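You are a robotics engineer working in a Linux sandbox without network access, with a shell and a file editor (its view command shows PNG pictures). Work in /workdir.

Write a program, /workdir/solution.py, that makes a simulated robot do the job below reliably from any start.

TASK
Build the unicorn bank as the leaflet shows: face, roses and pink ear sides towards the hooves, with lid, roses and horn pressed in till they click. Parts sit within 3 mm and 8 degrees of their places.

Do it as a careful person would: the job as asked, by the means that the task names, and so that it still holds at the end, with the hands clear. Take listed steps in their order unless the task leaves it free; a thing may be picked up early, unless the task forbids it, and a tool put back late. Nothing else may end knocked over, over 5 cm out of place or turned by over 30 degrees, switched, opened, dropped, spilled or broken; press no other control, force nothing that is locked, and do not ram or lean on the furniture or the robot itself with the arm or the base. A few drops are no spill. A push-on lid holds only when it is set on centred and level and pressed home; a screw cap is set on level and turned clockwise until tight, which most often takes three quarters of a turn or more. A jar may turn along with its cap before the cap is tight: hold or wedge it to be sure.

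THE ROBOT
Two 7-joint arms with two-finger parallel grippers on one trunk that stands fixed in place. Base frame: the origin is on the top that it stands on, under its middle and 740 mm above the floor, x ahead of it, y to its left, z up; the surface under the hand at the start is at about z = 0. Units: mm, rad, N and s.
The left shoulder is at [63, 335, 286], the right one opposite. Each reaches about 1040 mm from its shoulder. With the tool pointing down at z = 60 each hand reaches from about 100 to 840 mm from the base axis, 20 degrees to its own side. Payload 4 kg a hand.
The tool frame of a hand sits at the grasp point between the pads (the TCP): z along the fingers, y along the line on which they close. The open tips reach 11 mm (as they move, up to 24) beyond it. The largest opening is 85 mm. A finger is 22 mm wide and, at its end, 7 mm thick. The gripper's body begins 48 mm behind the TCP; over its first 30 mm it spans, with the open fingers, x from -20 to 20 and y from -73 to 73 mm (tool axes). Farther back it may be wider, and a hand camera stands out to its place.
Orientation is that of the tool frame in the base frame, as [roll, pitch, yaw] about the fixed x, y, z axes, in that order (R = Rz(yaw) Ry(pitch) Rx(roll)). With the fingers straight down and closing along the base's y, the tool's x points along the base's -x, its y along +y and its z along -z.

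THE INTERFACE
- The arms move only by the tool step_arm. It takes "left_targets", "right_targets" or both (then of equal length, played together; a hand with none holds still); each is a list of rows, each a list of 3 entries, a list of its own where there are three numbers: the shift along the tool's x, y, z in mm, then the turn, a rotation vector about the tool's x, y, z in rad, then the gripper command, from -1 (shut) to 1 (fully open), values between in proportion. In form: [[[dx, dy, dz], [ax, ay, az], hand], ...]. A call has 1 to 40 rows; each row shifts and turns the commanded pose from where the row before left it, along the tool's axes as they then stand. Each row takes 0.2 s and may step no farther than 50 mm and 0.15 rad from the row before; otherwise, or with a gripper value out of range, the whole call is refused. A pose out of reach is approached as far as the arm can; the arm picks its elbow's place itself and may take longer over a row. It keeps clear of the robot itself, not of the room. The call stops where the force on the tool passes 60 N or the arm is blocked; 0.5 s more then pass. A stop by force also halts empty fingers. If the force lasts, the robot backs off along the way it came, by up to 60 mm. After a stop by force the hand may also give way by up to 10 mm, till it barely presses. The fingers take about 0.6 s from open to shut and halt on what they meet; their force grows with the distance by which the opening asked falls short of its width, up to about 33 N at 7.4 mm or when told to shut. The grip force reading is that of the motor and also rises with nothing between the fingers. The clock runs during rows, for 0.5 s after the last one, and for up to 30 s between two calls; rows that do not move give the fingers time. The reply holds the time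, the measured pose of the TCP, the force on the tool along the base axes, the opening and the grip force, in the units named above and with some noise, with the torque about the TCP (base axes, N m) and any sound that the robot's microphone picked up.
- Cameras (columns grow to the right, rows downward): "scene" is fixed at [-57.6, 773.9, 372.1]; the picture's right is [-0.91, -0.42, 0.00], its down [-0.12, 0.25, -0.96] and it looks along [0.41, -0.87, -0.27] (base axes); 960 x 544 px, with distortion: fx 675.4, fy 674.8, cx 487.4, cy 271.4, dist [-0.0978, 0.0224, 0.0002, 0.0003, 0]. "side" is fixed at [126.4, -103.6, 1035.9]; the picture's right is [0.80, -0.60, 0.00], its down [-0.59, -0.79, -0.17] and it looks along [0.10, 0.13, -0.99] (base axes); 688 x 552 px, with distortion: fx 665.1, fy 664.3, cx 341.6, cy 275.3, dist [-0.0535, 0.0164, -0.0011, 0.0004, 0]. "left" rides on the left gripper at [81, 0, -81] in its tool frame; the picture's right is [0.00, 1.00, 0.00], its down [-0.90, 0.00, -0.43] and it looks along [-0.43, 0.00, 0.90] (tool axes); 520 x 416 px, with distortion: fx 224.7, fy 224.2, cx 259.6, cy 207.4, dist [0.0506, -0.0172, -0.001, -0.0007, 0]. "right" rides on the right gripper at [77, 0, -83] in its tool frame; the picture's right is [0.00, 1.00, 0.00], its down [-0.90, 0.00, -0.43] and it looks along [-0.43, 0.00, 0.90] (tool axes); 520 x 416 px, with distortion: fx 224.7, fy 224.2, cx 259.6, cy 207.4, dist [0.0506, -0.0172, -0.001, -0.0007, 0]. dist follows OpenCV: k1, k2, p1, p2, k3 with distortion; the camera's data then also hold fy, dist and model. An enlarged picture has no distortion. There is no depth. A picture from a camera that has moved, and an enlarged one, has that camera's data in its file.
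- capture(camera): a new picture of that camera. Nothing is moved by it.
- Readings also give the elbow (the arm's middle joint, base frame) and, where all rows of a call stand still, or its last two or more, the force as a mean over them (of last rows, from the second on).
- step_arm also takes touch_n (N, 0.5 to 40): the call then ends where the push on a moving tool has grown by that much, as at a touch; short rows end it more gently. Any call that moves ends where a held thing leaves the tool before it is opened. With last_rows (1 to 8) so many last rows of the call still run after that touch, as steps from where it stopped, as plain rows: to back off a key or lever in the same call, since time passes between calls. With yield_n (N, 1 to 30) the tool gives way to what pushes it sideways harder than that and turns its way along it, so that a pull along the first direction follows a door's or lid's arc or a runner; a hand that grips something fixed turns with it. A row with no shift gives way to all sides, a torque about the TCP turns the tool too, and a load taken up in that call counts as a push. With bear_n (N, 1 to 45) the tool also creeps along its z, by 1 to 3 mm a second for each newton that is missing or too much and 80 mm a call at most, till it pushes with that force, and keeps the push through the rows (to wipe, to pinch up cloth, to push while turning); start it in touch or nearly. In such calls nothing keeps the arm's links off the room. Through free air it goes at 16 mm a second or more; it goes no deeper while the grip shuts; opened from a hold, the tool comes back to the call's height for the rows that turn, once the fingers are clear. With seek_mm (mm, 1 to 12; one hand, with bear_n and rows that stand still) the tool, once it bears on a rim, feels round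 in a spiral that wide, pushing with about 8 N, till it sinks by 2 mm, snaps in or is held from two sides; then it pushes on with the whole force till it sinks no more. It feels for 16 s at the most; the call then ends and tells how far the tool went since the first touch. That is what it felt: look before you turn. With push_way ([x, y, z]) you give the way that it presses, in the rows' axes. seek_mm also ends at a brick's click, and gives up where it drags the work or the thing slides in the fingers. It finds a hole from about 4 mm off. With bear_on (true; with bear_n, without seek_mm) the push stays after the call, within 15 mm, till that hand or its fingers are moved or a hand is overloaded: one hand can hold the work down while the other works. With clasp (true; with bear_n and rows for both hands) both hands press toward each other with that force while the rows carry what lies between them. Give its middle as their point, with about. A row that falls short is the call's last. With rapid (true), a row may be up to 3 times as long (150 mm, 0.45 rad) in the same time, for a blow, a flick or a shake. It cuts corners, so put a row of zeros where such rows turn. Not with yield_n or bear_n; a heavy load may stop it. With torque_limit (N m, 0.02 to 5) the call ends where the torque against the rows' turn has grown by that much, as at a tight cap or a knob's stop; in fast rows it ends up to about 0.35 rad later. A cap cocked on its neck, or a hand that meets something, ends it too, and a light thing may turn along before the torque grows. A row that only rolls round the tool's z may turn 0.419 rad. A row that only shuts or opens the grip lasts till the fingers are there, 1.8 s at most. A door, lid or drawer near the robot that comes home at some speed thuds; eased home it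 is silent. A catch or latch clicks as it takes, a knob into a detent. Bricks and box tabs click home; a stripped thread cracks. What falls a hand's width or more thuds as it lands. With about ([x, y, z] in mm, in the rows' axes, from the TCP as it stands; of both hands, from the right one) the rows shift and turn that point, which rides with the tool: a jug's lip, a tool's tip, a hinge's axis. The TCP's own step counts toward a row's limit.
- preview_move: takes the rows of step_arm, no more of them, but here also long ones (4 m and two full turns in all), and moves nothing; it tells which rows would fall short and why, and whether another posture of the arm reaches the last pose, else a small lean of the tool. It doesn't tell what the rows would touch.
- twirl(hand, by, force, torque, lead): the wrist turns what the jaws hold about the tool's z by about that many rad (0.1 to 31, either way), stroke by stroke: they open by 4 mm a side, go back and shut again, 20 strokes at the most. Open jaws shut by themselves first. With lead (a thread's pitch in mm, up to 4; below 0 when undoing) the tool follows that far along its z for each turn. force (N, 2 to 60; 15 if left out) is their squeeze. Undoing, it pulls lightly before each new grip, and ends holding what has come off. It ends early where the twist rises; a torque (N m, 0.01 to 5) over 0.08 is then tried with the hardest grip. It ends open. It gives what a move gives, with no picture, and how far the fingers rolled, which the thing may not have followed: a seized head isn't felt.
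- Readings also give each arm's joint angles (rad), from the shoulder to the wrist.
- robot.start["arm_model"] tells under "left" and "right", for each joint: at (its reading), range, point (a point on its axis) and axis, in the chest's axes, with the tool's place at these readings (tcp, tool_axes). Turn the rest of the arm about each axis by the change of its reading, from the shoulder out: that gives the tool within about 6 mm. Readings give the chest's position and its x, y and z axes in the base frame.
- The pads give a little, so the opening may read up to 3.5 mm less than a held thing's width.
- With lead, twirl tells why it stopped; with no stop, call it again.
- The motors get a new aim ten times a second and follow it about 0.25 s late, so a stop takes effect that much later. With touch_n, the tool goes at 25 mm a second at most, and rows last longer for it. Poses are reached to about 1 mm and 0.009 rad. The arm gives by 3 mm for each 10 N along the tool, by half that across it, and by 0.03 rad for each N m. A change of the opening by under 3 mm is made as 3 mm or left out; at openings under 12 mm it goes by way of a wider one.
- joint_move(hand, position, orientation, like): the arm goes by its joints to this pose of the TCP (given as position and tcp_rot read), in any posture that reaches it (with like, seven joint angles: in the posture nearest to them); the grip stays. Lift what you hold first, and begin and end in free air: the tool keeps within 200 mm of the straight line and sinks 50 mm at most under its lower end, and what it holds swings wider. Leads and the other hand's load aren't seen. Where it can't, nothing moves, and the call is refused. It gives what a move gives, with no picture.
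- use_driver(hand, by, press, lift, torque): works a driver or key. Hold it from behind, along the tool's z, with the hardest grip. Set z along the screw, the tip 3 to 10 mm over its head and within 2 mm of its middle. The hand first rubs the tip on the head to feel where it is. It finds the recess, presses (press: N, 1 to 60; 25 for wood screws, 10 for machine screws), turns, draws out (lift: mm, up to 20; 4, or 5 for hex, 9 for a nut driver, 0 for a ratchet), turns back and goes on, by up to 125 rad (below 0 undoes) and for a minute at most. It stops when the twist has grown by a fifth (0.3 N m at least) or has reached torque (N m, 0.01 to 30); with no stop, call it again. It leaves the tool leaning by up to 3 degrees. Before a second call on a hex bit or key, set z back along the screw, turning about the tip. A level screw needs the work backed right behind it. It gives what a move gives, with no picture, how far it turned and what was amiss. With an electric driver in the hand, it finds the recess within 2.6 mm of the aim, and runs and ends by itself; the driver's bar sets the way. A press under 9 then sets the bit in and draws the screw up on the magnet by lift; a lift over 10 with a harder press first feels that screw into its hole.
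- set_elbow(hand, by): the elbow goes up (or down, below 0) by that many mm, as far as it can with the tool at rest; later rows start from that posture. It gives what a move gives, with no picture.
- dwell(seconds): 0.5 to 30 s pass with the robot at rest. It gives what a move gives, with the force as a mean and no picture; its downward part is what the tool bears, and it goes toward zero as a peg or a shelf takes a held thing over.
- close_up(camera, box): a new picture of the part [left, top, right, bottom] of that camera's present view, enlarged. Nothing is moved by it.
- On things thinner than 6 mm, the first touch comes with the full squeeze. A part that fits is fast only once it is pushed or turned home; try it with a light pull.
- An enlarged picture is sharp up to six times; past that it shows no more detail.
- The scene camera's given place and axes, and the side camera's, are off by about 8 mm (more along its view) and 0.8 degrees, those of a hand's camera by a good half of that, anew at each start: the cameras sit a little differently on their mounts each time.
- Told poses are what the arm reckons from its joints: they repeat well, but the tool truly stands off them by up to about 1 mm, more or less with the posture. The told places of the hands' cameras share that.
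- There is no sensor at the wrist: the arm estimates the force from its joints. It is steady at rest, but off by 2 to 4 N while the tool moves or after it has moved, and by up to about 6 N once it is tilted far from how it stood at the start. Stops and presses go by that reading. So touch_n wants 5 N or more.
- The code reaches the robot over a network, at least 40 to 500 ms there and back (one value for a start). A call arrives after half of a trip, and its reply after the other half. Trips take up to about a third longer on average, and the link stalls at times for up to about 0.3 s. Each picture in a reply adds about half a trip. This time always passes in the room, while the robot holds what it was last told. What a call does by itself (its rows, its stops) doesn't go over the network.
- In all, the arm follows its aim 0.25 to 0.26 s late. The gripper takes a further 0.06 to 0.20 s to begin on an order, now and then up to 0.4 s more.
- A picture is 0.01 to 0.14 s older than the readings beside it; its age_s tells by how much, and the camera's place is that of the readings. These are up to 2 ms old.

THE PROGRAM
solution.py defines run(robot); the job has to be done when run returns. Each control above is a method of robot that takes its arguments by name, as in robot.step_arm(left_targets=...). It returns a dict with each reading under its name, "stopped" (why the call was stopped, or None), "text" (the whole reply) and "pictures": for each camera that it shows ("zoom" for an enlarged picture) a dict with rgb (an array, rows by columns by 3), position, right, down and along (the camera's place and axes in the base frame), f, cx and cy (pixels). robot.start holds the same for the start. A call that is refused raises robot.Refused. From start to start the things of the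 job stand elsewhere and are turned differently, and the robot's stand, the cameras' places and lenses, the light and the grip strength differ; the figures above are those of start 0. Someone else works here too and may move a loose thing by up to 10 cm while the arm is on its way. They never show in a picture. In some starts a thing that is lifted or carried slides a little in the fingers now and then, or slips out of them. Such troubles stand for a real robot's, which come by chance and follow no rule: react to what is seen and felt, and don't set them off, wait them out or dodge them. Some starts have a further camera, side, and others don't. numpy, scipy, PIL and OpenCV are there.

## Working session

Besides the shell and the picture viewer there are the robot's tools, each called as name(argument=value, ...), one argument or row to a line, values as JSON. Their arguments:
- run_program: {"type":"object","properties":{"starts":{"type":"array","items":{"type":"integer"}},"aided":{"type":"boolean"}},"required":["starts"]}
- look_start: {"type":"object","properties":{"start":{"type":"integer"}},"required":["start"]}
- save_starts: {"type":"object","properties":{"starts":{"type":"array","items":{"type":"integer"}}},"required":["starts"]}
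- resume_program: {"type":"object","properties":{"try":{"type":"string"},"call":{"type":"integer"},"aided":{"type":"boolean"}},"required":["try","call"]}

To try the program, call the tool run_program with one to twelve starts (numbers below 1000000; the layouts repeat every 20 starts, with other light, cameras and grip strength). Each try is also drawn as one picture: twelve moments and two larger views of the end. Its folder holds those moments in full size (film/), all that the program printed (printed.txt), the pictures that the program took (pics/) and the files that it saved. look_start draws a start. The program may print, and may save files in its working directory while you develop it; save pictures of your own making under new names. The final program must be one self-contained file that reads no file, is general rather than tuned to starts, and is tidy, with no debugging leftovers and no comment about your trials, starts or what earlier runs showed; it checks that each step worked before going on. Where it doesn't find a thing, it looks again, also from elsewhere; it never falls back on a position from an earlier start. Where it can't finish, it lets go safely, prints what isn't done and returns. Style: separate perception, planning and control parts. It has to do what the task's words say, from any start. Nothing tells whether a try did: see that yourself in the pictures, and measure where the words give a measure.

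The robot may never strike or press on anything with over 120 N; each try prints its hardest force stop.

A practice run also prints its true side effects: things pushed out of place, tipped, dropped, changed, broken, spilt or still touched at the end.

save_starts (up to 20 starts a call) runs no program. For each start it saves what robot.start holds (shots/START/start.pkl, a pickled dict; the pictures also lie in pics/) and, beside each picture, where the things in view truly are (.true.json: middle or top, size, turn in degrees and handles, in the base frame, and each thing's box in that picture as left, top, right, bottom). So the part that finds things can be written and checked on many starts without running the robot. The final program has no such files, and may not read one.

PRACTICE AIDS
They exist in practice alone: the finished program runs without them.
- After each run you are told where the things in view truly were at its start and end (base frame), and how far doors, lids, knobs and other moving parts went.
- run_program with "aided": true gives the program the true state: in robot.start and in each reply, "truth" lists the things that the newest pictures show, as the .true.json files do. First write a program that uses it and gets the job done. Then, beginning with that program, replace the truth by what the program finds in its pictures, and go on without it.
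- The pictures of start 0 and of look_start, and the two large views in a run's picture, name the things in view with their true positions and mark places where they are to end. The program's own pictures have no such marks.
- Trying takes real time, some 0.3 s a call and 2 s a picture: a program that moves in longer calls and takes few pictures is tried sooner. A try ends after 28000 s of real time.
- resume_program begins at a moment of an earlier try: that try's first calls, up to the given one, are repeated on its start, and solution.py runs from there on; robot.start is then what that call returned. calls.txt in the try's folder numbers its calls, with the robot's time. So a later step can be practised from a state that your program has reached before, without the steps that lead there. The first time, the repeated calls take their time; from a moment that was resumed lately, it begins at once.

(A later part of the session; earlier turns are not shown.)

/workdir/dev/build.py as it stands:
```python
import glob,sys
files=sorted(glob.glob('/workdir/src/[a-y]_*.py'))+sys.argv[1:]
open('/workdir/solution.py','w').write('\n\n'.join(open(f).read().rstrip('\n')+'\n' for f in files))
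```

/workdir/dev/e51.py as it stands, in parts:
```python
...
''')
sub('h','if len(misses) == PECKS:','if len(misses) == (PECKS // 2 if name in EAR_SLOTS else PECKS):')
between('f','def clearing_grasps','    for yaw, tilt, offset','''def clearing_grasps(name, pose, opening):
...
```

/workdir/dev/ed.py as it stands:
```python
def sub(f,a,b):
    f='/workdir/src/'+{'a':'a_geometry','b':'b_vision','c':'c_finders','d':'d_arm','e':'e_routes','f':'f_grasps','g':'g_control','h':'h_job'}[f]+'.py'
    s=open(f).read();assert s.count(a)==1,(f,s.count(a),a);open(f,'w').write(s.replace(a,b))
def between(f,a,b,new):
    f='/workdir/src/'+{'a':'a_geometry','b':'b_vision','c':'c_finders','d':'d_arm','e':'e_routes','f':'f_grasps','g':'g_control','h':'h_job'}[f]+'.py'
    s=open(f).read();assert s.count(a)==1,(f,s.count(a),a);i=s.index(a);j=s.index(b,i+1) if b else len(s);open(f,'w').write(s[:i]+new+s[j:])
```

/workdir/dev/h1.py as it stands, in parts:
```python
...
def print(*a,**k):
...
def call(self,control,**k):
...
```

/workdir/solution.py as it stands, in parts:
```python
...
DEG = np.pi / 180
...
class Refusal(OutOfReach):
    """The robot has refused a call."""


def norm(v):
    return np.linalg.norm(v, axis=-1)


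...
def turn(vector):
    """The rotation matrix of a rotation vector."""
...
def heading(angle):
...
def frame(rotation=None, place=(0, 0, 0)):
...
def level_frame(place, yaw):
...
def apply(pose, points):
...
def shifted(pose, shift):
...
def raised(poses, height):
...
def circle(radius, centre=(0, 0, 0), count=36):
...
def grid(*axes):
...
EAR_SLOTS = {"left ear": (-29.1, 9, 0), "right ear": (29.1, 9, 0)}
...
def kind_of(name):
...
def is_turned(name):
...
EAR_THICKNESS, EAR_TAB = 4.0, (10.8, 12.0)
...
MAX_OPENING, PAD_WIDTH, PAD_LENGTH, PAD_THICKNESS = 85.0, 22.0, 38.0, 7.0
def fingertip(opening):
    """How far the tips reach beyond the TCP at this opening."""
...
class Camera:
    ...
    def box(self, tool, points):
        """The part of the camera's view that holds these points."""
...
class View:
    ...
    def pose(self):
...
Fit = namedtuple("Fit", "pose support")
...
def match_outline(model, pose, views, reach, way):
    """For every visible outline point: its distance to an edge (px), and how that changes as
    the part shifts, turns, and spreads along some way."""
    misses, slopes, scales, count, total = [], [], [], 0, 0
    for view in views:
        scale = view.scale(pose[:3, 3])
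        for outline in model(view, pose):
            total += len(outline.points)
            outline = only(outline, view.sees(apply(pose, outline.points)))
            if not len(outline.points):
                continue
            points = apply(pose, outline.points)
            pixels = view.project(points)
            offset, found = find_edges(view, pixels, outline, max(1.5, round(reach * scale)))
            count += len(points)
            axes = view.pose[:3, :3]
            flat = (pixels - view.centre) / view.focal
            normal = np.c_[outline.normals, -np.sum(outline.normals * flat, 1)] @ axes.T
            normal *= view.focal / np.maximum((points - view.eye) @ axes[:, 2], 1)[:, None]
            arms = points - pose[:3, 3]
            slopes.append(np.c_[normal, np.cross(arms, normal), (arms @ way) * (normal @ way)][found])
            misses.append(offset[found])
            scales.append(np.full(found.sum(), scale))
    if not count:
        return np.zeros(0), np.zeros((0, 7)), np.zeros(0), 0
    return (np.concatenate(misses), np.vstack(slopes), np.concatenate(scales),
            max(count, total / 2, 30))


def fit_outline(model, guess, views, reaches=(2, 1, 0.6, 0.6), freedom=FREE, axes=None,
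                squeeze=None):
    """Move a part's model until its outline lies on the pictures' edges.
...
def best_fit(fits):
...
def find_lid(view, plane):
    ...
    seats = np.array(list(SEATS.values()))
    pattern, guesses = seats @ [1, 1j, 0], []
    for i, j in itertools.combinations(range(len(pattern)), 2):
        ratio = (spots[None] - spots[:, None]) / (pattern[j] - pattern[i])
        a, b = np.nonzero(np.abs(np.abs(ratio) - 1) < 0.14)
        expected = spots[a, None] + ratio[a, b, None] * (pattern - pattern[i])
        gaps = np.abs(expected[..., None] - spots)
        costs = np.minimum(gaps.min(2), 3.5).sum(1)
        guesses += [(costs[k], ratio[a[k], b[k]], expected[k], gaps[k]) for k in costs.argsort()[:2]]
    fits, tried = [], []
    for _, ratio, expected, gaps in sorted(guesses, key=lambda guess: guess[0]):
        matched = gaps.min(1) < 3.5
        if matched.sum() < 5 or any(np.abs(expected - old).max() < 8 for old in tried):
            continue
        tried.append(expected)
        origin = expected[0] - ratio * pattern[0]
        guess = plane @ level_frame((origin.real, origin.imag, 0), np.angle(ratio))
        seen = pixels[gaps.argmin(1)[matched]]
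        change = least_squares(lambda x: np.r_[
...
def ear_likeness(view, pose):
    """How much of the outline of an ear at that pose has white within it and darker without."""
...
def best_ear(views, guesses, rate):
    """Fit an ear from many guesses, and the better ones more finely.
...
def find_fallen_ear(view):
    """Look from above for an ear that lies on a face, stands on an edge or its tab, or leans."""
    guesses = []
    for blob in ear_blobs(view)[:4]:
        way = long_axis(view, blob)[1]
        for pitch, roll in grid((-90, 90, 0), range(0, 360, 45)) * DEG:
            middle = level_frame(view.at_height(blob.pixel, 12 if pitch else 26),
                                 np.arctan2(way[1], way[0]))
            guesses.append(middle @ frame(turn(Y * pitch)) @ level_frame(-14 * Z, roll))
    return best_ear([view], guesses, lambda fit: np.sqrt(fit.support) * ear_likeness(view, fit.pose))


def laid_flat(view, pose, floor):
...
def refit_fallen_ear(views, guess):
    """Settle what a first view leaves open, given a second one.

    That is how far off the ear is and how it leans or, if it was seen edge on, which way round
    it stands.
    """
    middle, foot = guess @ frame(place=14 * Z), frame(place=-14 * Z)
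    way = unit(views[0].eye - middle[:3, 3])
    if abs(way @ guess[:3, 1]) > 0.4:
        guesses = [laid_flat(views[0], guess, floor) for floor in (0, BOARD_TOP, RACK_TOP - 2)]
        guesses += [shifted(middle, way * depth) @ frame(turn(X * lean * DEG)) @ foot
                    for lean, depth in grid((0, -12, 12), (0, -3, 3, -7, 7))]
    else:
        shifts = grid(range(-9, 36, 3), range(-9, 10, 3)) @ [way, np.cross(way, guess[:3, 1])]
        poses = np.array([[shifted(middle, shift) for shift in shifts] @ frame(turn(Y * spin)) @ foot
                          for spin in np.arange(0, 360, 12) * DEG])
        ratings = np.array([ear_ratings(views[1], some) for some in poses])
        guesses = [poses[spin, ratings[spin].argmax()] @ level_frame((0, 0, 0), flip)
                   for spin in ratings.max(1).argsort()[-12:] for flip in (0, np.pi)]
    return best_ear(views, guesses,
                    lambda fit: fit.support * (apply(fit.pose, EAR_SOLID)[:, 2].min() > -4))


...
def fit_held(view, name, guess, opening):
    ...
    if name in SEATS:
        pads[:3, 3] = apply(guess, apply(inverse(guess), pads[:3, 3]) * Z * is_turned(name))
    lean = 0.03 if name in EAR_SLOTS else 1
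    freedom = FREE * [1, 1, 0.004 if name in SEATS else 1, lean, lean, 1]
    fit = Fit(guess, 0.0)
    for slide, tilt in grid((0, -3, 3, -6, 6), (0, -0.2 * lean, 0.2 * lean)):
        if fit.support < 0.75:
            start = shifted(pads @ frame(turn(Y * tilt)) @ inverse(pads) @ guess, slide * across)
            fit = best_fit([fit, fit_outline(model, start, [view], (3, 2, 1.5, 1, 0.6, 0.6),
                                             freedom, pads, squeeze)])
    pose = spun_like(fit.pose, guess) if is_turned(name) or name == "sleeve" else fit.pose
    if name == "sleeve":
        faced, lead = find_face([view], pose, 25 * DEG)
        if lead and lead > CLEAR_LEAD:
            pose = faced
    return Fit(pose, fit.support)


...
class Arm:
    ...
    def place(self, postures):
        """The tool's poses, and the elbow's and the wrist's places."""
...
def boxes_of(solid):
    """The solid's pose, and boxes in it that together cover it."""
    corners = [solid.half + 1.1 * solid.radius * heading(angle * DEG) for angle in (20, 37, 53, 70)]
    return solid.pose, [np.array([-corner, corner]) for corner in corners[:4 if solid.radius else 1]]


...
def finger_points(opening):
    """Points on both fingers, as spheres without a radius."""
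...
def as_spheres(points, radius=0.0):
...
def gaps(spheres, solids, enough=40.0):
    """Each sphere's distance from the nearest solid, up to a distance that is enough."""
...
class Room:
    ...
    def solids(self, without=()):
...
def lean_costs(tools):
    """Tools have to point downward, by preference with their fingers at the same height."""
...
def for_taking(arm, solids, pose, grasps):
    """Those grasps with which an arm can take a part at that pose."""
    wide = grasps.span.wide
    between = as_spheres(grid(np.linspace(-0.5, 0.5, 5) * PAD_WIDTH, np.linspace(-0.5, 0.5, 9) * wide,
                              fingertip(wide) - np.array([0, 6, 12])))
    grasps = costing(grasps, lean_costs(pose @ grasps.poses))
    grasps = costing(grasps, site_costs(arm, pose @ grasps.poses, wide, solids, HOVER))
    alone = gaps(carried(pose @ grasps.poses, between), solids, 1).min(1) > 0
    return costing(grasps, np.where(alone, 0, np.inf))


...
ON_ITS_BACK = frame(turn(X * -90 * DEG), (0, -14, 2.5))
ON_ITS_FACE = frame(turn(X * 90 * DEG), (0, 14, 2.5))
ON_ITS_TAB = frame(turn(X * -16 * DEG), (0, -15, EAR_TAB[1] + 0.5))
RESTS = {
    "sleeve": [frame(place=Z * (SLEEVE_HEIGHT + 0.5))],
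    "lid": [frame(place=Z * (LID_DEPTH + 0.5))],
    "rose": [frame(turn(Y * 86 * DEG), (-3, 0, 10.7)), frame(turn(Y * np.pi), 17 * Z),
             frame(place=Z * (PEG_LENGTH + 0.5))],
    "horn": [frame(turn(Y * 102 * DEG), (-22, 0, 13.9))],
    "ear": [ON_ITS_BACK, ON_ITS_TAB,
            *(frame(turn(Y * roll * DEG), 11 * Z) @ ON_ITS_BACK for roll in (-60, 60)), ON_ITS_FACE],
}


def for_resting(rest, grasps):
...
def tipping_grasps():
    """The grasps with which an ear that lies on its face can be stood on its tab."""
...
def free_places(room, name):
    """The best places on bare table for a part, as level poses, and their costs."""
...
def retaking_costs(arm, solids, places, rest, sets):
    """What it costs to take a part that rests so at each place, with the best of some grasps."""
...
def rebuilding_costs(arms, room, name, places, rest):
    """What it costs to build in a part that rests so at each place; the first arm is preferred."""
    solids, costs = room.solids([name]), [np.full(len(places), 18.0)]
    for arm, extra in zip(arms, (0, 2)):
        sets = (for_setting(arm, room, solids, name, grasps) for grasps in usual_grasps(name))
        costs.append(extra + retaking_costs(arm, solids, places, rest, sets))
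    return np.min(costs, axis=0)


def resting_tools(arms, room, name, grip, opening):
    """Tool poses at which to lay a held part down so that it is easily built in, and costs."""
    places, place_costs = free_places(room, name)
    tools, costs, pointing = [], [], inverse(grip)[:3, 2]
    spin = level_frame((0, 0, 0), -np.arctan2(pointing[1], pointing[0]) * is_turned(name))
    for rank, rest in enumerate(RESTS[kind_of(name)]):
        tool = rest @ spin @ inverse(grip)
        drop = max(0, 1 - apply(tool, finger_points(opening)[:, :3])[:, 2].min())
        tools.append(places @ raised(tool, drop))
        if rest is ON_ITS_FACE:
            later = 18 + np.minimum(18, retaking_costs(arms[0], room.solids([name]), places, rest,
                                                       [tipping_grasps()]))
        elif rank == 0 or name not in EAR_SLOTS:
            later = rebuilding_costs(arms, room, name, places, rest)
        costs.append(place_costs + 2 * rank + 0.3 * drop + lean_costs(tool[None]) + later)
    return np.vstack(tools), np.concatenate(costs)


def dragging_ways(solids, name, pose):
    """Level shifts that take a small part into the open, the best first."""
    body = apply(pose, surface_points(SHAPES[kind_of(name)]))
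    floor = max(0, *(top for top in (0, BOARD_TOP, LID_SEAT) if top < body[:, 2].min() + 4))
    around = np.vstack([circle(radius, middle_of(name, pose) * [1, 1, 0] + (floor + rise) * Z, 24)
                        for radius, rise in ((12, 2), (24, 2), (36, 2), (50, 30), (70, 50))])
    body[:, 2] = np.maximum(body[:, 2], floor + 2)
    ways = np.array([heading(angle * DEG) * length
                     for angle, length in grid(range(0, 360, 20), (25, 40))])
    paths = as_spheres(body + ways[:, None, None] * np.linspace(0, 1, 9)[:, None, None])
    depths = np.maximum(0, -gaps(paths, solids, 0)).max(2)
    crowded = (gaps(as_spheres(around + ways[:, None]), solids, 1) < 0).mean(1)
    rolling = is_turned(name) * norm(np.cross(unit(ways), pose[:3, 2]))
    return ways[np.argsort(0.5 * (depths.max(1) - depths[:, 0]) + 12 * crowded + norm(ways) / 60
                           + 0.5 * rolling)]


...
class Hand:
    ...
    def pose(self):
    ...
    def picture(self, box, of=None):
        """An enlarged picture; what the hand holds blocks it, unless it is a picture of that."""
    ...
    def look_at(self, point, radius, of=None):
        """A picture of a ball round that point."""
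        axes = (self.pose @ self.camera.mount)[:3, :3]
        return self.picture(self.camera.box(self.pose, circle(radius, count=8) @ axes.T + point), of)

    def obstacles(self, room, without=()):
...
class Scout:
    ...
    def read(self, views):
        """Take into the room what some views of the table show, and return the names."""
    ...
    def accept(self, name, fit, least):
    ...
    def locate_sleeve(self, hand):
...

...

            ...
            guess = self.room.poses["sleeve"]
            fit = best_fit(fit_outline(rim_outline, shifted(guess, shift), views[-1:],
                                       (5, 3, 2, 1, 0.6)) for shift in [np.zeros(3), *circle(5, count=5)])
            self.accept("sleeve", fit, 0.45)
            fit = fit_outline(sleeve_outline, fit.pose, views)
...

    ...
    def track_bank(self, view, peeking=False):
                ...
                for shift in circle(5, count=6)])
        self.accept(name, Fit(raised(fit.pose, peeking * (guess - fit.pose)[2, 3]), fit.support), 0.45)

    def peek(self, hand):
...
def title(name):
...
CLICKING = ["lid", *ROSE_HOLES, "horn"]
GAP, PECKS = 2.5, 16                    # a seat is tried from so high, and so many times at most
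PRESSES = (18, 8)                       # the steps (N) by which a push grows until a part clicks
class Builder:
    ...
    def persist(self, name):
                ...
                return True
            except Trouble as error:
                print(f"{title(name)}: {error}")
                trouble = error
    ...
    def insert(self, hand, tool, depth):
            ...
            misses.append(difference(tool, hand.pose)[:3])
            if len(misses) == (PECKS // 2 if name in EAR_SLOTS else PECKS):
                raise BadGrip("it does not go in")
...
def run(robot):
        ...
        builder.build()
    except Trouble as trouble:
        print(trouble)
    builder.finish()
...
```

```bash
cd /workdir/dev; python3 - <<'E'
from ed import *
sub('b','''            slopes.append(np.c_[normal, np.cross(arms, normal), (arms @ way) * (normal @ way)][found])
''','''            spreading = (arms @ way) * (normal @ way)
            slopes.append(np.c_[normal, np.cross(arms, normal), spreading][found])
''')
sub('c','''        guesses += [(costs[k], ratio[a[k], b[k]], expected[k], gaps[k]) for k in costs.argsort()[:2]]
''','''        guesses += [(costs[k], ratio[a[k], b[k]], expected[k], gaps[k])
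                    for k in costs.argsort()[:2]]
''')
sub('c','''    return best_ear([view], guesses, lambda fit: np.sqrt(fit.support) * ear_likeness(view, fit.pose))
''','''    return best_ear([view], guesses,
                    lambda fit: np.sqrt(fit.support) * ear_likeness(view, fit.pose))
''')
sub('c','''        poses = np.array([[shifted(middle, shift) for shift in shifts] @ frame(turn(Y * spin)) @ foot
                          for spin in np.arange(0, 360, 12) * DEG])
''','''        middles = np.array([shifted(middle, shift) for shift in shifts])
        poses = np.array([middles @ frame(turn(Y * spin)) @ foot
                          for spin in np.arange(0, 360, 12) * DEG])
''')
sub('d','''    corners = [solid.half + 1.1 * solid.radius * heading(angle * DEG) for angle in (20, 37, 53, 70)]
    return solid.pose, [np.array([-corner, corner]) for corner in corners[:4 if solid.radius else 1]]
''','''    angles = np.array((20, 37, 53, 70) if solid.radius else (0,)) * DEG
    corners = [solid.half + 1.1 * solid.radius * heading(angle) for angle in angles]
    return solid.pose, [np.array([-corner, corner]) for corner in corners]
''')
sub('f','''    between = as_spheres(grid(np.linspace(-0.5, 0.5, 5) * PAD_WIDTH, np.linspace(-0.5, 0.5, 9) * wide,
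                              fingertip(wide) - np.array([0, 6, 12])))
''','''    between = as_spheres(grid(np.linspace(-0.5, 0.5, 5) * PAD_WIDTH,
                              np.linspace(-0.5, 0.5, 9) * wide,
                              fingertip(wide) - np.array([0, 6, 12])))
''')
sub('f','''ON_ITS_TAB = frame(turn(X * -16 * DEG), (0, -15, EAR_TAB[1] + 0.5))
''','''ON_ITS_TAB = frame(turn(X * -16 * DEG), (0, -15, EAR_TAB[1] + 0.5))
ON_AN_EDGE = [frame(turn(Y * roll * DEG), 11 * Z) @ ON_ITS_BACK for roll in (-60, 60)]
''')
sub('f','''    "ear": [ON_ITS_BACK, ON_ITS_TAB,
            *(frame(turn(Y * roll * DEG), 11 * Z) @ ON_ITS_BACK for roll in (-60, 60)), ON_ITS_FACE],
''','''    "ear": [ON_ITS_BACK, ON_ITS_TAB, *ON_AN_EDGE, ON_ITS_FACE],
''')
between('f','def resting_tools','def dragging_ways','''def sequel_costs(arms, room, name, places):
    """For each way of resting in turn: what it costs to go on with a part left so at each place."""
    if name not in EAR_SLOTS:
        return [rebuilding_costs(arms, room, name, places, rest) for rest in RESTS[kind_of(name)]]
    on_its_back = rebuilding_costs(arms, room, name, places, ON_ITS_BACK)
    tipping = retaking_costs(arms[0], room.solids([name]), places, ON_ITS_FACE, [tipping_grasps()])
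    return [RELAYING + np.minimum(RELAYING, tipping) if rest is ON_ITS_FACE else on_its_back
            for rest in RESTS["ear"]]


def resting_tools(arms, room, name, grip, opening):
    """Tool poses at which to lay a held part down so that it is easily built in, and costs."""
    places, place_costs = free_places(room, name)
    tools, costs, pointing = [], [], inverse(grip)[:3, 2]
    spin = level_frame((0, 0, 0), -np.arctan2(pointing[1], pointing[0]) * is_turned(name))
    for rank, (rest, sequel) in enumerate(zip(RESTS[kind_of(name)],
                                              sequel_costs(arms, room, name, places))):
        tool = rest @ spin @ inverse(grip)
        drop = max(0, 1 - apply(tool, finger_points(opening)[:, :3])[:, 2].min())
        tools.append(places @ raised(tool, drop))
        costs.append(place_costs + 2 * rank + 0.3 * drop + lean_costs(tool[None]) + sequel)
    return np.vstack(tools), np.concatenate(costs)


''')
sub('f','''    solids, costs = room.solids([name]), [np.full(len(places), 18.0)]
''','''    solids, costs = room.solids([name]), [np.full(len(places), RELAYING)]
''')
sub('f','''ON_ITS_FACE],
}
''','''ON_ITS_FACE],
}
RELAYING = 18.0                         # what it costs to lay a part down once more
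''')
sub('g','''        axes = (self.pose @ self.camera.mount)[:3, :3]
        return self.picture(self.camera.box(self.pose, circle(radius, count=8) @ axes.T + point), of)
''','''        ring = circle(radius, count=8) @ (self.pose @ self.camera.mount)[:3, :3].T + point
        return self.picture(self.camera.box(self.pose, ring), of)
''')
sub('h','''            fit = best_fit(fit_outline(rim_outline, shifted(guess, shift), views[-1:],
                                       (5, 3, 2, 1, 0.6)) for shift in [np.zeros(3), *circle(5, count=5)])
''','''            fit = best_fit(
                fit_outline(rim_outline, shifted(guess, shift), views[-1:], (5, 3, 2, 1, 0.6))
                for shift in [np.zeros(3), *circle(5, count=5)])
''')
sub('h','''        self.accept(name, Fit(raised(fit.pose, peeking * (guess - fit.pose)[2, 3]), fit.support), 0.45)
''','''        pose = raised(fit.pose, guess[2, 3] - fit.pose[2, 3]) if peeking else fit.pose
        self.accept(name, Fit(pose, fit.support), 0.45)
''')
sub('h','GAP, PECKS = 2.5, 16  ','GAP, PECKS = 2.5, 9   ')
sub('h','if len(misses) == (PECKS // 2 if name in EAR_SLOTS else PECKS):','if len(misses) == PECKS:')
sub('h','''            except Trouble as error:
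                print(f"{title(name)}: {error}")''','''            except FAULTS as error:
                print(f"{title(name)}: {error}")''')
sub('h','''    except Trouble as trouble:
        print(trouble)''','''    except FAULTS as error:
        print(error)''')
sub('a','''    """The robot has refused a call."""

''','''    """The robot has refused a call."""


FAULTS = (Trouble, ValueError, cv2.error)       # a fit that breaks down is trouble, too

''')
E
cd ..; awk 'length>100{print FILENAME":"FNR": "length}' src/*.py; python3 dev/build.py dev/h1.py; python3 -m pyflakes solution.py 2>&1 | head; python3 -c "import ast;ast.parse(open('solution.py').read())"; cat dev/x13.py dev/x14.py
```

```text
python3.13: No module named pyflakes
DROP=['left ear','right ear']
RNG=[None];LEAN=[-20,-10,0,10,20]
_fol=Hand.follow
def follow(self,route,goal):
    if self.held in DROP:
        DROP.remove(self.held)
        RNG[0]=RNG[0] or np.random.default_rng(int(abs(self.pose[0,3])*1000))
        a=self.posture;far=distance(self.arm.place(route[0])[0],self.pose);f=min(1,RNG[0].uniform(10,130)/max(far,1))
        self.swing_to(a+(route[0]-a)*f)
        if LEAN: self.move(self.aim@frame(turn(X*RNG[0].choice(LEAN)*DEG)))
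        say('DROP',self.held,(self.pose@self.grip)[:3,3].round())
        o=self.asked;self.set_opening(self.opening+14);self.rest(3);self.set_opening(o)
        raise Trouble('dropped')
    return _fol(self,route,goal)
Hand.follow=follow
SKIP=[*ROSE_HOLES,'horn'];ATTEMPTS=7
for n in SKIP: SMALL_PARTS.remove(n)
_build=Builder.build
def build(self):
    self.done|=set(SKIP);_build(self)
Builder.build=build
```

run_program(
  starts=[82,83,87,88,92,94,96,98,81,89,93,97],
  aided=true,
)

```text
start 82: the program ran to its end; ended at 2730 s after 1016 calls; force stops 0; side effects: none; picture: runs/046_start82/film.png
truly, at the start (base frame, mm): bank cup middle [275.0, 100.0, 45.0], turned -90.0 degrees; face sleeve middle [339.0, 427.0, 50.0], turned -177.0 degrees; foam ear middle [315.0, -50.0, 35.0], turned -90.0 degrees; foam ear middle [315.0, -105.0, 35.0], turned -90.0 degrees; maned bank lid middle [176.0, 253.0, 26.0], turned 105.0 degrees; peg rose middle [364.0, -194.0, 19.0], turned -74.0 degrees; peg rose middle [139.0, -20.0, 10.0], turned -142.0 degrees; peg rose middle [356.0, -242.0, 10.0], turned 10.0 degrees; peg horn middle [342.0, 10.0, 12.0], turned 50.0 degrees; leaflet middle [506.0, 79.0, 133.0], turned -88.0 degrees; bank first parts board middle [285.0, 328.0, 5.0], turned -88.0 degrees; bank second parts board middle [275.0, -105.0, 11.0], turned -90.0 degrees
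truly, at the end (base frame, mm): bank cup middle [275.0, 104.0, 45.0], turned -90.0 degrees; face sleeve middle [283.0, 104.0, 47.0], turned -90.0 degrees; foam ear middle [293.0, 132.0, 108.0], turned -91.0 degrees; foam ear middle [292.0, 74.0, 108.0], turned -90.0 degrees; maned bank lid middle [284.0, 103.0, 99.0], turned -90.0 degrees; peg rose middle [261.0, 129.0, 96.0], turned 68.0 degrees; peg rose middle [250.0, 104.0, 96.0], turned 82.0 degrees; peg rose middle [261.0, 78.0, 96.0], turned -137.0 degrees; peg horn middle [280.0, 104.0, 117.0], turned -179.0 degrees
The unicorn bank is built.

start 83: the program ran to its end; ended at 1453 s after 605 calls; force stops 0; side effects: none; picture: runs/046_start83/film.png
truly, at the start (base frame, mm): bank cup middle [334.0, 164.0, 45.0], turned -103.0 degrees; face sleeve middle [409.0, 302.0, 49.0], turned 168.0 degrees; foam ear middle [367.0, 5.0, 35.0], turned -92.0 degrees; foam ear middle [365.0, -50.0, 35.0], turned -92.0 degrees; maned bank lid middle [413.0, 462.0, 28.0], turned 43.0 degrees; peg rose middle [229.0, -69.0, 19.0], turned 6.0 degrees; peg rose middle [449.0, 200.0, 10.0], turned 58.0 degrees; peg rose middle [260.0, -130.0, 19.0], turned 68.0 degrees; peg horn middle [421.0, -53.0, 17.0], turned -87.0 degrees; bank second parts board middle [325.0, -48.0, 11.0], turned -92.0 degrees; leaflet middle [618.0, 178.0, 133.0], turned -89.0 degrees; bank first parts board middle [330.0, 389.0, 5.0], turned -95.0 degrees
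truly, at the end (base frame, mm): bank cup middle [334.0, 162.0, 45.0], turned -99.0 degrees; face sleeve middle [342.0, 161.0, 47.0], turned -99.0 degrees; foam ear middle [356.0, 188.0, 108.0], turned -99.0 degrees; foam ear middle [347.0, 131.0, 108.0], turned -99.0 degrees; maned bank lid middle [342.0, 161.0, 99.0], turned -99.0 degrees; peg rose middle [324.0, 190.0, 96.0], turned 134.0 degrees; peg rose middle [309.0, 166.0, 96.0], turned 159.0 degrees; peg rose middle [316.0, 139.0, 96.0], turned -141.0 degrees; peg horn middle [338.0, 162.0, 117.0], turned -147.0 degrees; bank first parts board middle [330.0, 389.0, 5.0], turned -95.0 degrees
The unicorn bank is built.

start 87: the program ran to its end; ended at 985 s after 423 calls; force stops 0; side effects: none; picture: runs/046_start87/film.png
truly, at the start (base frame, mm): bank cup middle [325.0, -50.0, 45.0], turned -90.0 degrees; face sleeve middle [265.0, 261.0, 52.0], turned -86.0 degrees; foam ear middle [334.0, -170.0, 35.0], turned -84.0 degrees; foam ear middle [339.0, -224.0, 35.0], turned -84.0 degrees; maned bank lid middle [148.0, 97.0, 19.0], turned -168.0 degrees; peg rose middle [388.0, 162.0, 19.0], turned 31.0 degrees; peg rose middle [425.0, 6.0, 10.0], turned -123.0 degrees; peg rose middle [392.0, -315.0, 19.0], turned 108.0 degrees; peg horn middle [239.0, -352.0, 12.0], turned -46.0 degrees; leaflet middle [588.0, -61.0, 133.0], turned -97.0 degrees; bank first parts board middle [307.0, 175.0, 5.0], turned -77.0 degrees; bank second parts board middle [300.0, -228.0, 11.0], turned -84.0 degrees
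truly, at the end (base frame, mm): bank cup middle [326.0, -52.0, 45.0], turned -91.0 degrees; face sleeve middle [334.0, -52.0, 47.0], turned -91.0 degrees; foam ear middle [343.0, -24.0, 108.0], turned -90.0 degrees; foam ear middle [344.0, -82.0, 108.0], turned -89.0 degrees; maned bank lid middle [334.0, -53.0, 99.0], turned -90.0 degrees; peg rose middle [312.0, -27.0, 96.0], turned -37.0 degrees; peg rose middle [300.0, -53.0, 96.0], turned 110.0 degrees; peg rose middle [312.0, -78.0, 96.0], turned -167.0 degrees; peg horn middle [330.0, -53.0, 117.0], turned 153.0 degrees; bank second parts board middle [299.0, -228.0, 11.0], turned -85.0 degrees
The unicorn bank is built.

start 88: the program ran to its end; ended at 907 s after 377 calls; force stops 0; side effects: none; picture: runs/046_start88/film.png
truly, at the start (base frame, mm): bank cup middle [311.0, 158.0, 45.0], turned -112.0 degrees; face sleeve middle [326.0, 525.0, 48.0], turned 157.0 degrees; foam ear middle [365.0, 0.0, 35.0], turned -90.0 degrees; foam ear middle [365.0, -55.0, 35.0], turned -90.0 degrees; maned bank lid middle [236.0, 337.0, 28.0], turned -118.0 degrees; peg rose middle [451.0, -38.0, 10.0], turned 65.0 degrees; peg rose middle [195.0, 53.0, 10.0], turned -178.0 degrees; peg rose middle [455.0, 52.0, 10.0], turned -121.0 degrees; peg horn middle [500.0, -63.0, 8.0], turned -94.0 degrees; bank first parts board middle [313.0, 392.0, 5.0], turned -65.0 degrees; bank second parts board middle [325.0, -55.0, 11.0], turned -90.0 degrees; leaflet middle [608.0, 177.0, 133.0], turned -90.0 degrees
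truly, at the end (base frame, mm): bank cup middle [314.0, 159.0, 45.0], turned -111.0 degrees; face sleeve middle [321.0, 157.0, 47.0], turned -111.0 degrees; foam ear middle [341.0, 180.0, 108.0], turned -112.0 degrees; foam ear middle [320.0, 126.0, 108.0], turned -111.0 degrees; maned bank lid middle [322.0, 157.0, 99.0], turned -112.0 degrees; peg rose middle [310.0, 188.0, 96.0], turned 132.0 degrees; peg rose middle [290.0, 169.0, 96.0], turned 126.0 degrees; peg rose middle [291.0, 141.0, 96.0], turned 144.0 degrees; peg horn middle [318.0, 158.0, 117.0], turned 85.0 degrees; bank first parts board middle [313.0, 392.0, 5.0], turned -65.0 degrees
The unicorn bank is built.

start 92: the program ran to its end; ended at 802 s after 391 calls; force stops 0; side effects: none; picture: runs/046_start92/film.png
truly, at the start (base frame, mm): bank cup middle [290.0, -28.0, 45.0], turned -91.0 degrees; face sleeve middle [355.0, 299.0, 48.0], turned 47.0 degrees; foam ear middle [365.0, -200.0, 35.0], turned -90.0 degrees; foam ear middle [365.0, -255.0, 35.0], turned -90.0 degrees; maned bank lid middle [190.0, 173.0, 28.0], turned 146.0 degrees; peg rose middle [454.0, -346.0, 10.0], turned -177.0 degrees; peg rose middle [184.0, -165.0, 10.0], turned -28.0 degrees; peg rose middle [228.0, -283.0, 19.0], turned 18.0 degrees; peg horn middle [351.0, -132.0, 8.0], turned 13.0 degrees; bank second parts board middle [325.0, -255.0, 11.0], turned -90.0 degrees; leaflet middle [554.0, -51.0, 133.0], turned -91.0 degrees; bank first parts board middle [285.0, 177.0, 5.0], turned -89.0 degrees
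truly, at the end (base frame, mm): bank cup middle [290.0, -30.0, 45.0], turned -90.0 degrees; face sleeve middle [298.0, -30.0, 47.0], turned -89.0 degrees; foam ear middle [307.0, -1.0, 108.0], turned -90.0 degrees; foam ear middle [307.0, -59.0, 108.0], turned -90.0 degrees; maned bank lid middle [298.0, -30.0, 99.0], turned -90.0 degrees; peg rose middle [276.0, -4.0, 96.0], turned 21.0 degrees; peg rose middle [264.0, -30.0, 96.0], turned -20.0 degrees; peg rose middle [276.0, -55.0, 96.0], turned -132.0 degrees; peg horn middle [294.0, -30.0, 117.0], turned 150.0 degrees; bank second parts board middle [325.0, -255.0, 11.0], turned -90.0 degrees
The unicorn bank is built.

start 94: the program ran to its end; ended at 1372 s after 534 calls; force stops 0; side effects: none; picture: runs/046_start94/film.png
truly, at the start (base frame, mm): bank cup middle [362.0, -35.0, 45.0], turned -91.0 degrees; face sleeve middle [408.0, 172.0, 52.0], turned -4.0 degrees; foam ear middle [339.0, -187.0, 35.0], turned -88.0 degrees; foam ear middle [341.0, -242.0, 35.0], turned -88.0 degrees; maned bank lid middle [219.0, 177.0, 28.0], turned -127.0 degrees; peg rose middle [382.0, -390.0, 10.0], turned -89.0 degrees; peg rose middle [240.0, -156.0, 19.0], turned 73.0 degrees; peg rose middle [321.0, -329.0, 19.0], turned 8.0 degrees; peg horn middle [291.0, -155.0, 17.0], turned 59.0 degrees; leaflet middle [617.0, -11.0, 133.0], turned -91.0 degrees; bank first parts board middle [319.0, 171.0, 5.0], turned -86.0 degrees; bank second parts board middle [301.0, -243.0, 11.0], turned -88.0 degrees
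truly, at the end (base frame, mm): bank cup middle [360.0, -38.0, 45.0], turned -90.0 degrees; face sleeve middle [368.0, -38.0, 47.0], turned -90.0 degrees; foam ear middle [378.0, -9.0, 108.0], turned -91.0 degrees; foam ear middle [378.0, -67.0, 108.0], turned -90.0 degrees; maned bank lid middle [368.0, -38.0, 99.0], turned -90.0 degrees; peg rose middle [346.0, -12.0, 96.0], turned 45.0 degrees; peg rose middle [334.0, -38.0, 96.0], turned -162.0 degrees; peg rose middle [346.0, -63.0, 96.0], turned -170.0 degrees; peg horn middle [364.0, -38.0, 117.0], turned 156.0 degrees; bank second parts board middle [301.0, -245.0, 11.0], turned -88.0 degrees
The unicorn bank is built.

start 96: the program ran to its end; ended at 916 s after 464 calls; force stops 0; side effects: none; picture: runs/046_start96/film.png
truly, at the start (base frame, mm): bank cup middle [298.0, -8.0, 45.0], turned -75.0 degrees; face sleeve middle [422.0, 281.0, 48.0], turned 6.0 degrees; foam ear middle [365.0, -150.0, 35.0], turned -90.0 degrees; foam ear middle [365.0, -205.0, 35.0], turned -90.0 degrees; maned bank lid middle [199.0, 150.0, 25.0], turned 86.0 degrees; peg rose middle [437.0, 146.0, 10.0], turned 47.0 degrees; peg rose middle [185.0, -217.0, 10.0], turned -73.0 degrees; peg rose middle [442.0, -153.0, 10.0], turned 165.0 degrees; peg horn middle [438.0, -199.0, 13.0], turned 5.0 degrees; leaflet middle [621.0, 17.0, 133.0], turned -89.0 degrees; bank second parts board middle [325.0, -205.0, 11.0], turned -90.0 degrees; bank first parts board middle [320.0, 206.0, 5.0], turned -91.0 degrees
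truly, at the end (base frame, mm): bank cup middle [298.0, -7.0, 45.0], turned -76.0 degrees; face sleeve middle [305.0, -5.0, 47.0], turned -75.0 degrees; foam ear middle [307.0, 26.0, 108.0], turned -75.0 degrees; foam ear middle [322.0, -30.0, 108.0], turned -75.0 degrees; maned bank lid middle [306.0, -4.0, 99.0], turned -75.0 degrees; peg rose middle [277.0, 15.0, 96.0], turned -33.0 degrees; peg rose middle [273.0, -13.0, 96.0], turned 106.0 degrees; peg rose middle [290.0, -35.0, 96.0], turned -133.0 degrees; peg horn middle [302.0, -5.0, 117.0], turned -138.0 degrees
The unicorn bank is built.

start 98: the program ran to its end; ended at 1143 s after 434 calls; force stops 0; side effects: kit bank horn is still touched; picture: runs/046_start98/film.png
truly, at the start (base frame, mm): bank cup middle [305.0, 34.0, 45.0], turned -75.0 degrees; face sleeve middle [384.0, 205.0, 50.0], turned 101.0 degrees; foam ear middle [314.0, -110.0, 35.0], turned -76.0 degrees; foam ear middle [328.0, -163.0, 35.0], turned -76.0 degrees; maned bank lid middle [251.0, 211.0, 28.0], turned -81.0 degrees; peg rose middle [437.0, -31.0, 10.0], turned -73.0 degrees; peg rose middle [181.0, -198.0, 10.0], turned -161.0 degrees; peg rose middle [457.0, -233.0, 10.0], turned 75.0 degrees; peg horn middle [221.0, -225.0, 17.0], turned -116.0 degrees; bank second parts board middle [289.0, -173.0, 11.0], turned -76.0 degrees; leaflet middle [596.0, 22.0, 133.0], turned -95.0 degrees; bank first parts board middle [287.0, 260.0, 5.0], turned -81.0 degrees
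truly, at the end (base frame, mm): bank cup middle [306.0, 32.0, 45.0], turned -74.0 degrees; face sleeve middle [314.0, 35.0, 47.0], turned -75.0 degrees; foam ear middle [315.0, 65.0, 108.0], turned -74.0 degrees; foam ear middle [330.0, 9.0, 108.0], turned -74.0 degrees; maned bank lid middle [313.0, 35.0, 99.0], turned -74.0 degrees; peg rose middle [285.0, 53.0, 96.0], turned 68.0 degrees; peg rose middle [281.0, 25.0, 96.0], turned 143.0 degrees; peg rose middle [299.0, 4.0, 96.0], turned -159.0 degrees; peg horn middle [250.0, 578.0, 373.0], turned 91.0 degrees
Not done: horn.

start 81: the program ran to its end; ended at 1519 s after 677 calls; force stops 0; side effects: none; picture: runs/046_start81/film.png
truly, at the start (base frame, mm): bank cup middle [320.0, -22.0, 45.0], turned -87.0 degrees; face sleeve middle [432.0, 310.0, 47.0], turned 62.0 degrees; foam ear middle [365.0, -200.0, 35.0], turned -90.0 degrees; foam ear middle [365.0, -255.0, 35.0], turned -90.0 degrees; maned bank lid middle [216.0, 209.0, 27.0], turned 157.0 degrees; peg rose middle [181.0, -289.0, 10.0], turned -20.0 degrees; peg rose middle [247.0, -298.0, 19.0], turned 14.0 degrees; peg rose middle [270.0, -136.0, 10.0], turned 5.0 degrees; peg horn middle [217.0, -248.0, 14.0], turned 178.0 degrees; leaflet middle [580.0, -84.0, 133.0], turned -100.0 degrees; bank first parts board middle [326.0, 194.0, 5.0], turned -86.0 degrees; bank second parts board middle [325.0, -255.0, 11.0], turned -90.0 degrees
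truly, at the end (base frame, mm): bank cup middle [320.0, -22.0, 45.0], turned -86.0 degrees; face sleeve middle [327.0, -22.0, 47.0], turned -86.0 degrees; foam ear middle [335.0, 8.0, 108.0], turned -86.0 degrees; foam ear middle [338.0, -50.0, 108.0], turned -86.0 degrees; maned bank lid middle [328.0, -21.0, 99.0], turned -86.0 degrees; peg rose middle [304.0, 3.0, 96.0], turned -71.0 degrees; peg rose middle [294.0, -24.0, 96.0], turned -116.0 degrees; peg rose middle [307.0, -48.0, 96.0], turned -150.0 degrees; peg horn middle [324.0, -22.0, 117.0], turned 171.0 degrees; bank second parts board middle [325.0, -255.0, 11.0], turned -90.0 degrees
The unicorn bank is built.

start 89: the program ran to its end; ended at 1253 s after 493 calls; force stops 0; side effects: none; picture: runs/046_start89/film.png
truly, at the start (base frame, mm): bank cup middle [356.0, 20.0, 45.0], turned -91.0 degrees; face sleeve middle [444.0, 365.0, 48.0], turned -46.0 degrees; foam ear middle [338.0, -111.0, 35.0], turned -86.0 degrees; foam ear middle [343.0, -166.0, 35.0], turned -86.0 degrees; maned bank lid middle [372.0, 200.0, 28.0], turned -56.0 degrees; peg rose middle [460.0, -136.0, 10.0], turned -85.0 degrees; peg rose middle [187.0, -152.0, 10.0], turned 16.0 degrees; peg rose middle [197.0, -271.0, 10.0], turned -7.0 degrees; peg horn middle [155.0, -79.0, 8.0], turned -153.0 degrees; bank second parts board middle [303.0, -169.0, 11.0], turned -86.0 degrees; leaflet middle [614.0, 21.0, 133.0], turned -93.0 degrees; bank first parts board middle [322.0, 277.0, 5.0], turned -117.0 degrees
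truly, at the end (base frame, mm): bank cup middle [355.0, 17.0, 45.0], turned -90.0 degrees; face sleeve middle [363.0, 17.0, 47.0], turned -90.0 degrees; foam ear middle [372.0, 46.0, 108.0], turned -90.0 degrees; foam ear middle [372.0, -12.0, 108.0], turned -90.0 degrees; maned bank lid middle [363.0, 17.0, 99.0], turned -90.0 degrees; peg rose middle [341.0, 43.0, 96.0], turned 27.0 degrees; peg rose middle [329.0, 17.0, 96.0], turned -122.0 degrees; peg rose middle [340.0, -8.0, 96.0], turned 144.0 degrees; peg horn middle [359.0, 17.0, 117.0], turned 136.0 degrees
The unicorn bank is built.

start 93: the program ran to its end; ended at 1097 s after 425 calls; force stops 0; side effects: none; picture: runs/046_start93/film.png
truly, at the start (base frame, mm): bank cup middle [303.0, 104.0, 45.0], turned -70.0 degrees; face sleeve middle [314.0, 435.0, 48.0], turned -110.0 degrees; foam ear middle [365.0, -50.0, 35.0], turned -90.0 degrees; foam ear middle [365.0, -105.0, 35.0], turned -90.0 degrees; maned bank lid middle [321.0, 256.0, 28.0], turned -166.0 degrees; peg rose middle [196.0, 231.0, 11.0], turned -80.0 degrees; peg rose middle [215.0, -146.0, 11.0], turned -85.0 degrees; peg rose middle [188.0, -105.0, 10.0], turned 101.0 degrees; peg horn middle [460.0, -117.0, 8.0], turned -48.0 degrees; bank second parts board middle [325.0, -105.0, 11.0], turned -90.0 degrees; leaflet middle [601.0, 82.0, 133.0], turned -89.0 degrees; bank first parts board middle [302.0, 304.0, 5.0], turned -90.0 degrees
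truly, at the end (base frame, mm): bank cup middle [306.0, 102.0, 45.0], turned -70.0 degrees; face sleeve middle [315.0, 105.0, 47.0], turned -70.0 degrees; foam ear middle [313.0, 135.0, 108.0], turned -70.0 degrees; foam ear middle [332.0, 81.0, 108.0], turned -70.0 degrees; maned bank lid middle [314.0, 105.0, 99.0], turned -70.0 degrees; peg rose middle [284.0, 122.0, 96.0], turned -176.0 degrees; peg rose middle [282.0, 94.0, 96.0], turned 133.0 degrees; peg rose middle [301.0, 74.0, 96.0], turned -145.0 degrees; peg horn middle [310.0, 104.0, 117.0], turned -73.0 degrees
The unicorn bank is built.

start 97: the program ran to its end; ended at 900 s after 374 calls; force stops 0; side effects: none; picture: runs/046_start97/film.png
truly, at the start (base frame, mm): bank cup middle [331.0, 85.0, 45.0], turned -88.0 degrees; face sleeve middle [373.0, 451.0, 49.0], turned -26.0 degrees; foam ear middle [361.0, -50.0, 35.0], turned -97.0 degrees; foam ear middle [354.0, -105.0, 35.0], turned -97.0 degrees; maned bank lid middle [235.0, 336.0, 28.0], turned -158.0 degrees; peg rose middle [179.0, 213.0, 10.0], turned -10.0 degrees; peg rose middle [206.0, -14.0, 10.0], turned 62.0 degrees; peg rose middle [323.0, -46.0, 19.0], turned -52.0 degrees; peg horn middle [382.0, -105.0, 17.0], turned 130.0 degrees; bank first parts board middle [313.0, 339.0, 5.0], turned -87.0 degrees; leaflet middle [575.0, 89.0, 133.0], turned -90.0 degrees; bank second parts board middle [315.0, -100.0, 11.0], turned -97.0 degrees
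truly, at the end (base frame, mm): bank cup middle [332.0, 85.0, 45.0], turned -88.0 degrees; face sleeve middle [340.0, 85.0, 47.0], turned -88.0 degrees; foam ear middle [348.0, 114.0, 108.0], turned -88.0 degrees; foam ear middle [350.0, 57.0, 108.0], turned -88.0 degrees; maned bank lid middle [340.0, 85.0, 99.0], turned -88.0 degrees; peg rose middle [317.0, 110.0, 96.0], turned 148.0 degrees; peg rose middle [306.0, 84.0, 96.0], turned 124.0 degrees; peg rose middle [319.0, 59.0, 96.0], turned -139.0 degrees; peg horn middle [336.0, 85.0, 117.0], turned 167.0 degrees
The unicorn bank is built.
```

```bash
cd /workdir; grep -n "advance" runs/046_start98/trace.txt | tail -22 | head -5; sed -n '/advance.*horn/,$p' runs/046_start98/trace.txt | cut -c1-170 | head -90
```

```text
3:  16 advance left sleeve [64s]
27:  60 advance left lid [360s]
54: 126 advance right pink [634s]
61: 134 advance left pink [671s]
93: 200 advance right blue [917s]
 364 advance right horn [1415s]
 367  fit horn [ 215.6 -202.4   21.2] yaw 7.8 tilt 101.5 [ 0.21 -0.96 -0.2 ] 0.79 [ 0.3 -0.4  0.6]
 369  fit horn [ 215.5 -202.4   21.6] yaw 16.7 tilt 101.5 [ 0.21 -0.96 -0.2 ] 0.68 [ 0.3 -0.4  0.3]
 369   building_grasps None 26.3s
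 369   building_grasps None 21.1s
 369   shifting_grasps None 4.8s
 369 drag right horn [1488s]
 371  grasp [-5.98 19.9   7.42] point [-0.66 -0.67  0.34] cam [ 0.68 -0.73 -0.1 ] tilt 40
 372  confirm [ 0.16 -0.46  0.01]
 375    # step_arm ['stopped in row 15 (right hand): TOUCH; t']
 376  leave right open 0.0 21.1 tips 24.7 [ 0.4  1.5 -0.7]
 380  fit horn [ 215.5 -202.4   21.2] yaw -3.5 tilt 101.4 [ 0.21 -0.96 -0.2 ] 0.75 [ 0.3 -0.4  0.6]
 382  fit horn [ 215.5 -202.5   21.4] yaw 5.0 tilt 101.5 [ 0.21 -0.96 -0.2 ] 0.65 [ 0.3 -0.3  0.4]
 382   building_grasps None 28.3s
 382   building_grasps None 19.6s
 382   shifting_grasps None 7.6s
 382 drag right horn [1618s]
 383  grasp [-11.62  15.08   8.7 ] point [-0.2  -0.94  0.29] cam [ 0.94 -0.27 -0.21] tilt 20
 384  confirm [ 0.16 -0.1   0.01]
 387    # step_arm ['stopped in row 14 (right hand): TOUCH; t']
 388  leave right open 0.0 20.6 tips 21.6 [-1.9 -0.2  0. ]
 392  fit horn [ 215.6 -202.3   20.7] yaw 9.2 tilt 101.1 [ 0.21 -0.96 -0.19] 0.77 [ 0.2 -0.5  1. ]
 394  fit horn [ 215.8 -202.5   21.7] yaw -6.3 tilt 101.4 [ 0.21 -0.96 -0.2 ] 0.66 [ 0.2 -0.3  0.1]
 394   building_grasps None 11.3s
 394   building_grasps None 13.1s
 394   shifting_grasps None 3.1s
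 394 drag right horn [1725s]
 395  grasp [-14.3   12.56   8.76] point [-0.02 -0.96  0.29] cam [ 0.97 -0.08 -0.21] tilt 20
 396  confirm [ 0.31 -0.56  0.01]
 399    # step_arm ['stopped in row 15 (right hand): TOUCH; t']
 400  leave right open 0.0 20.1 tips 22.2 [-1.8 -0.1 -0.3]
 404  fit horn [ 215.8 -202.3   21.1] yaw -3.8 tilt 101.4 [ 0.21 -0.96 -0.2 ] 0.76 [ 0.  -0.5  0.7]
 406  fit horn [ 215.8 -202.5   21.7] yaw -10.3 tilt 101.5 [ 0.21 -0.96 -0.2 ] 0.68 [-0.  -0.3  0.1]
 406   building_grasps None 26.6s
 406   building_grasps None 43.2s
 406   shifting_grasps None 4.8s
 406 drag right horn [1885s]
 407  grasp [-15.21  11.45   8.69] point [ 0.05 -0.96  0.29] cam [ 0.98 -0.01 -0.21] tilt 20
 408  confirm [ 0.08 -0.24  0.01]
 411    # step_arm ['stopped in row 14 (right hand): TOUCH; t']
 412  leave right open 0.0 20.8 tips 22.6 [-1.8 -0.9 -0.6]
 414 !! horn: the right hand has no grasp for it
 414 advance left horn [1944s]
 419  fit horn [ 216.1 -203.3   20.5] yaw 7.9 tilt 101.6 [ 0.21 -0.96 -0.2 ] 0.87 [-0.2  0.5  1.4]
 421  fit horn [ 216.1 -203.3   21.9] yaw 9.1 tilt 101.6 [ 0.21 -0.96 -0.2 ] 0.77 [-0.2  0.5  0. ]
 421   building_grasps None 31.3s
 421   building_grasps None 19.4s
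 421   shifting_grasps (13, 3.8, 30) 3.8s
 421 pick left horn [2027s]
 423  grasp [ 0.44 -1.6   6.91] point [ 0.25 -0.93  0.26] cam [ 0.07 -0.25 -0.97] tilt 12
 424  confirm [-0.03  0.26  0.  ]
 429  leave left open 20.3 15.8 tips 19.8 [0.1 1.1 4.6]
 431 lay_down left [2085s]
 431 !! horn: no clear way for the left hand
 431 lay_down left [2125s]
 431 !! horn: no clear way for the left hand
 431 lay_down left [2157s]
 431 !! horn: no clear way for the left hand
 431 lay_down left [2220s]
 431 !! horn: no clear way for the left hand
 431 lay_down left [2264s]
 431 !! horn: no clear way for the left hand
 431 lay_down left [2311s]
 431 !! horn: no clear way for the left hand
 431 lay_down left [2346s]
 431 !! horn: no clear way for the left hand
 431 lay_down left [2396s]
 431 !! horn: no clear way for the left hand
 431 lay_down left [2429s]
 431 !! horn: no clear way for the left hand
 431 lay_down left [2464s]
 431 !! no clear way for the left hand
 431 lay_down left [2522s]
 434 !! Not done: horn.
 434 end [2617s]
```

```bash
cd /workdir; for s in 82 83 94 81 89 93 87 88 92 96 97; do echo "== $s"; grep "!!\| drag \|lay_down" runs/046_start$s/trace.txt | cut -c1-110 | grep -v "unicorn"; done
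```

```text
== 82
  60 !! lid: the left hand has no grasp for it
 144 lay_down left [673s]
 168 lay_down left [809s]
 192 lay_down left [958s]
 216 lay_down left [1038s]
 223 !! pink rose: the left hand has no grasp for it
 240 lay_down left [1154s]
 264 lay_down left [1273s]
 288 lay_down left [1400s]
 312 lay_down left [1525s]
 319 !! pink rose: the left hand has no grasp for it
 326 !! pink rose: the right hand has no grasp for it
 346 lay_down left [1710s]
 370 lay_down left [1852s]
 393 lay_down left [1984s]
 417 lay_down left [2091s]
 424 !! pink rose: the left hand has no grasp for it
 431 !! pink rose: the right hand has no grasp for it
 451 lay_down left [2265s]
 475 lay_down left [2401s]
 499 lay_down left [2538s]
 523 lay_down left [2666s]
 530 !! pink rose: the left hand has no grasp for it
 538 !! pink rose: the right hand has no grasp for it
 558 lay_down left [2893s]
 581 lay_down left [2978s]
 605 lay_down left [3068s]
 629 lay_down left [3143s]
 636 !! pink rose: the left hand has no grasp for it
 644 !! pink rose: the right hand has no grasp for it
 664 lay_down left [3273s]
 688 lay_down left [3371s]
 712 lay_down left [3450s]
 736 lay_down left [3542s]
 743 !! pink rose: the left hand has no grasp for it
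 962 lay_down right [4125s]
== 83
 221 !! blue rose: it does not go in
 223 lay_down right [951s]
 240 !! blue rose: the left hand has no grasp for it
 487 !! horn: it does not go in
 489 lay_down left [1915s]
 505 !! horn: the right hand has no grasp for it
 525 !! horn: it has left the fingers
== 94
  84 !! lid: no clear way for the left hand
  84 lay_down left [448s]
 177 lay_down right [819s]
 421 lay_down right [1855s]
 445 !! horn: the right arm stopped on its way: stopped (right hand): the held thing left the tool; the comman
 447 !! horn: the horn has not been seen
 475 lay_down right [2239s]
== 81
 145 lay_down right [715s]
 201 !! blue rose: the right hand has no grasp for it
 221 lay_down left [1038s]
 373 !! right ear: it has left the fingers
 412 !! right ear: the right ear is not where it was seen
 451 !! right ear: the right ear is not where it was seen
 515 !! right ear: the right ear is not where it was seen
 581 !! right ear: not found on the table: right ear
 581 !! right ear: the right ear has not been seen
== 89
 143 lay_down right [701s]
 235 !! yellow rose: the right hand has no grasp for it
 358 !! horn: the right hand has no grasp for it
 367 !! horn: no clear way for the left hand
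 386 lay_down right [1769s]
 412 !! horn: the right arm stopped on its way: stopped (right hand): the held thing left the tool; the comman
 415 !! horn: the horn has not been seen
 433 !! horn: the left hand has no grasp for it
== 93
 133 !! pink rose: the right hand has no grasp for it
 181 !! blue rose: the left hand has no grasp for it
 364 lay_down right [1655s]
== 87
 142 lay_down left [782s]
== 88
== 92
  44 !! sleeve: the cup is not where it was seen
 144 !! pink rose: the right hand has no grasp for it
== 96
  40 !! sleeve: the left arm stopped on its way: stopped (left hand): the held thing left the tool; the comman
  40 !! sleeve: the sleeve has not been seen
 159 !! pink rose: the right hand has no grasp for it
 380 !! horn: the right arm stopped on its way: stopped (right hand): the held thing left the tool; the comman
 381 !! horn: the horn has not been seen
== 97
```

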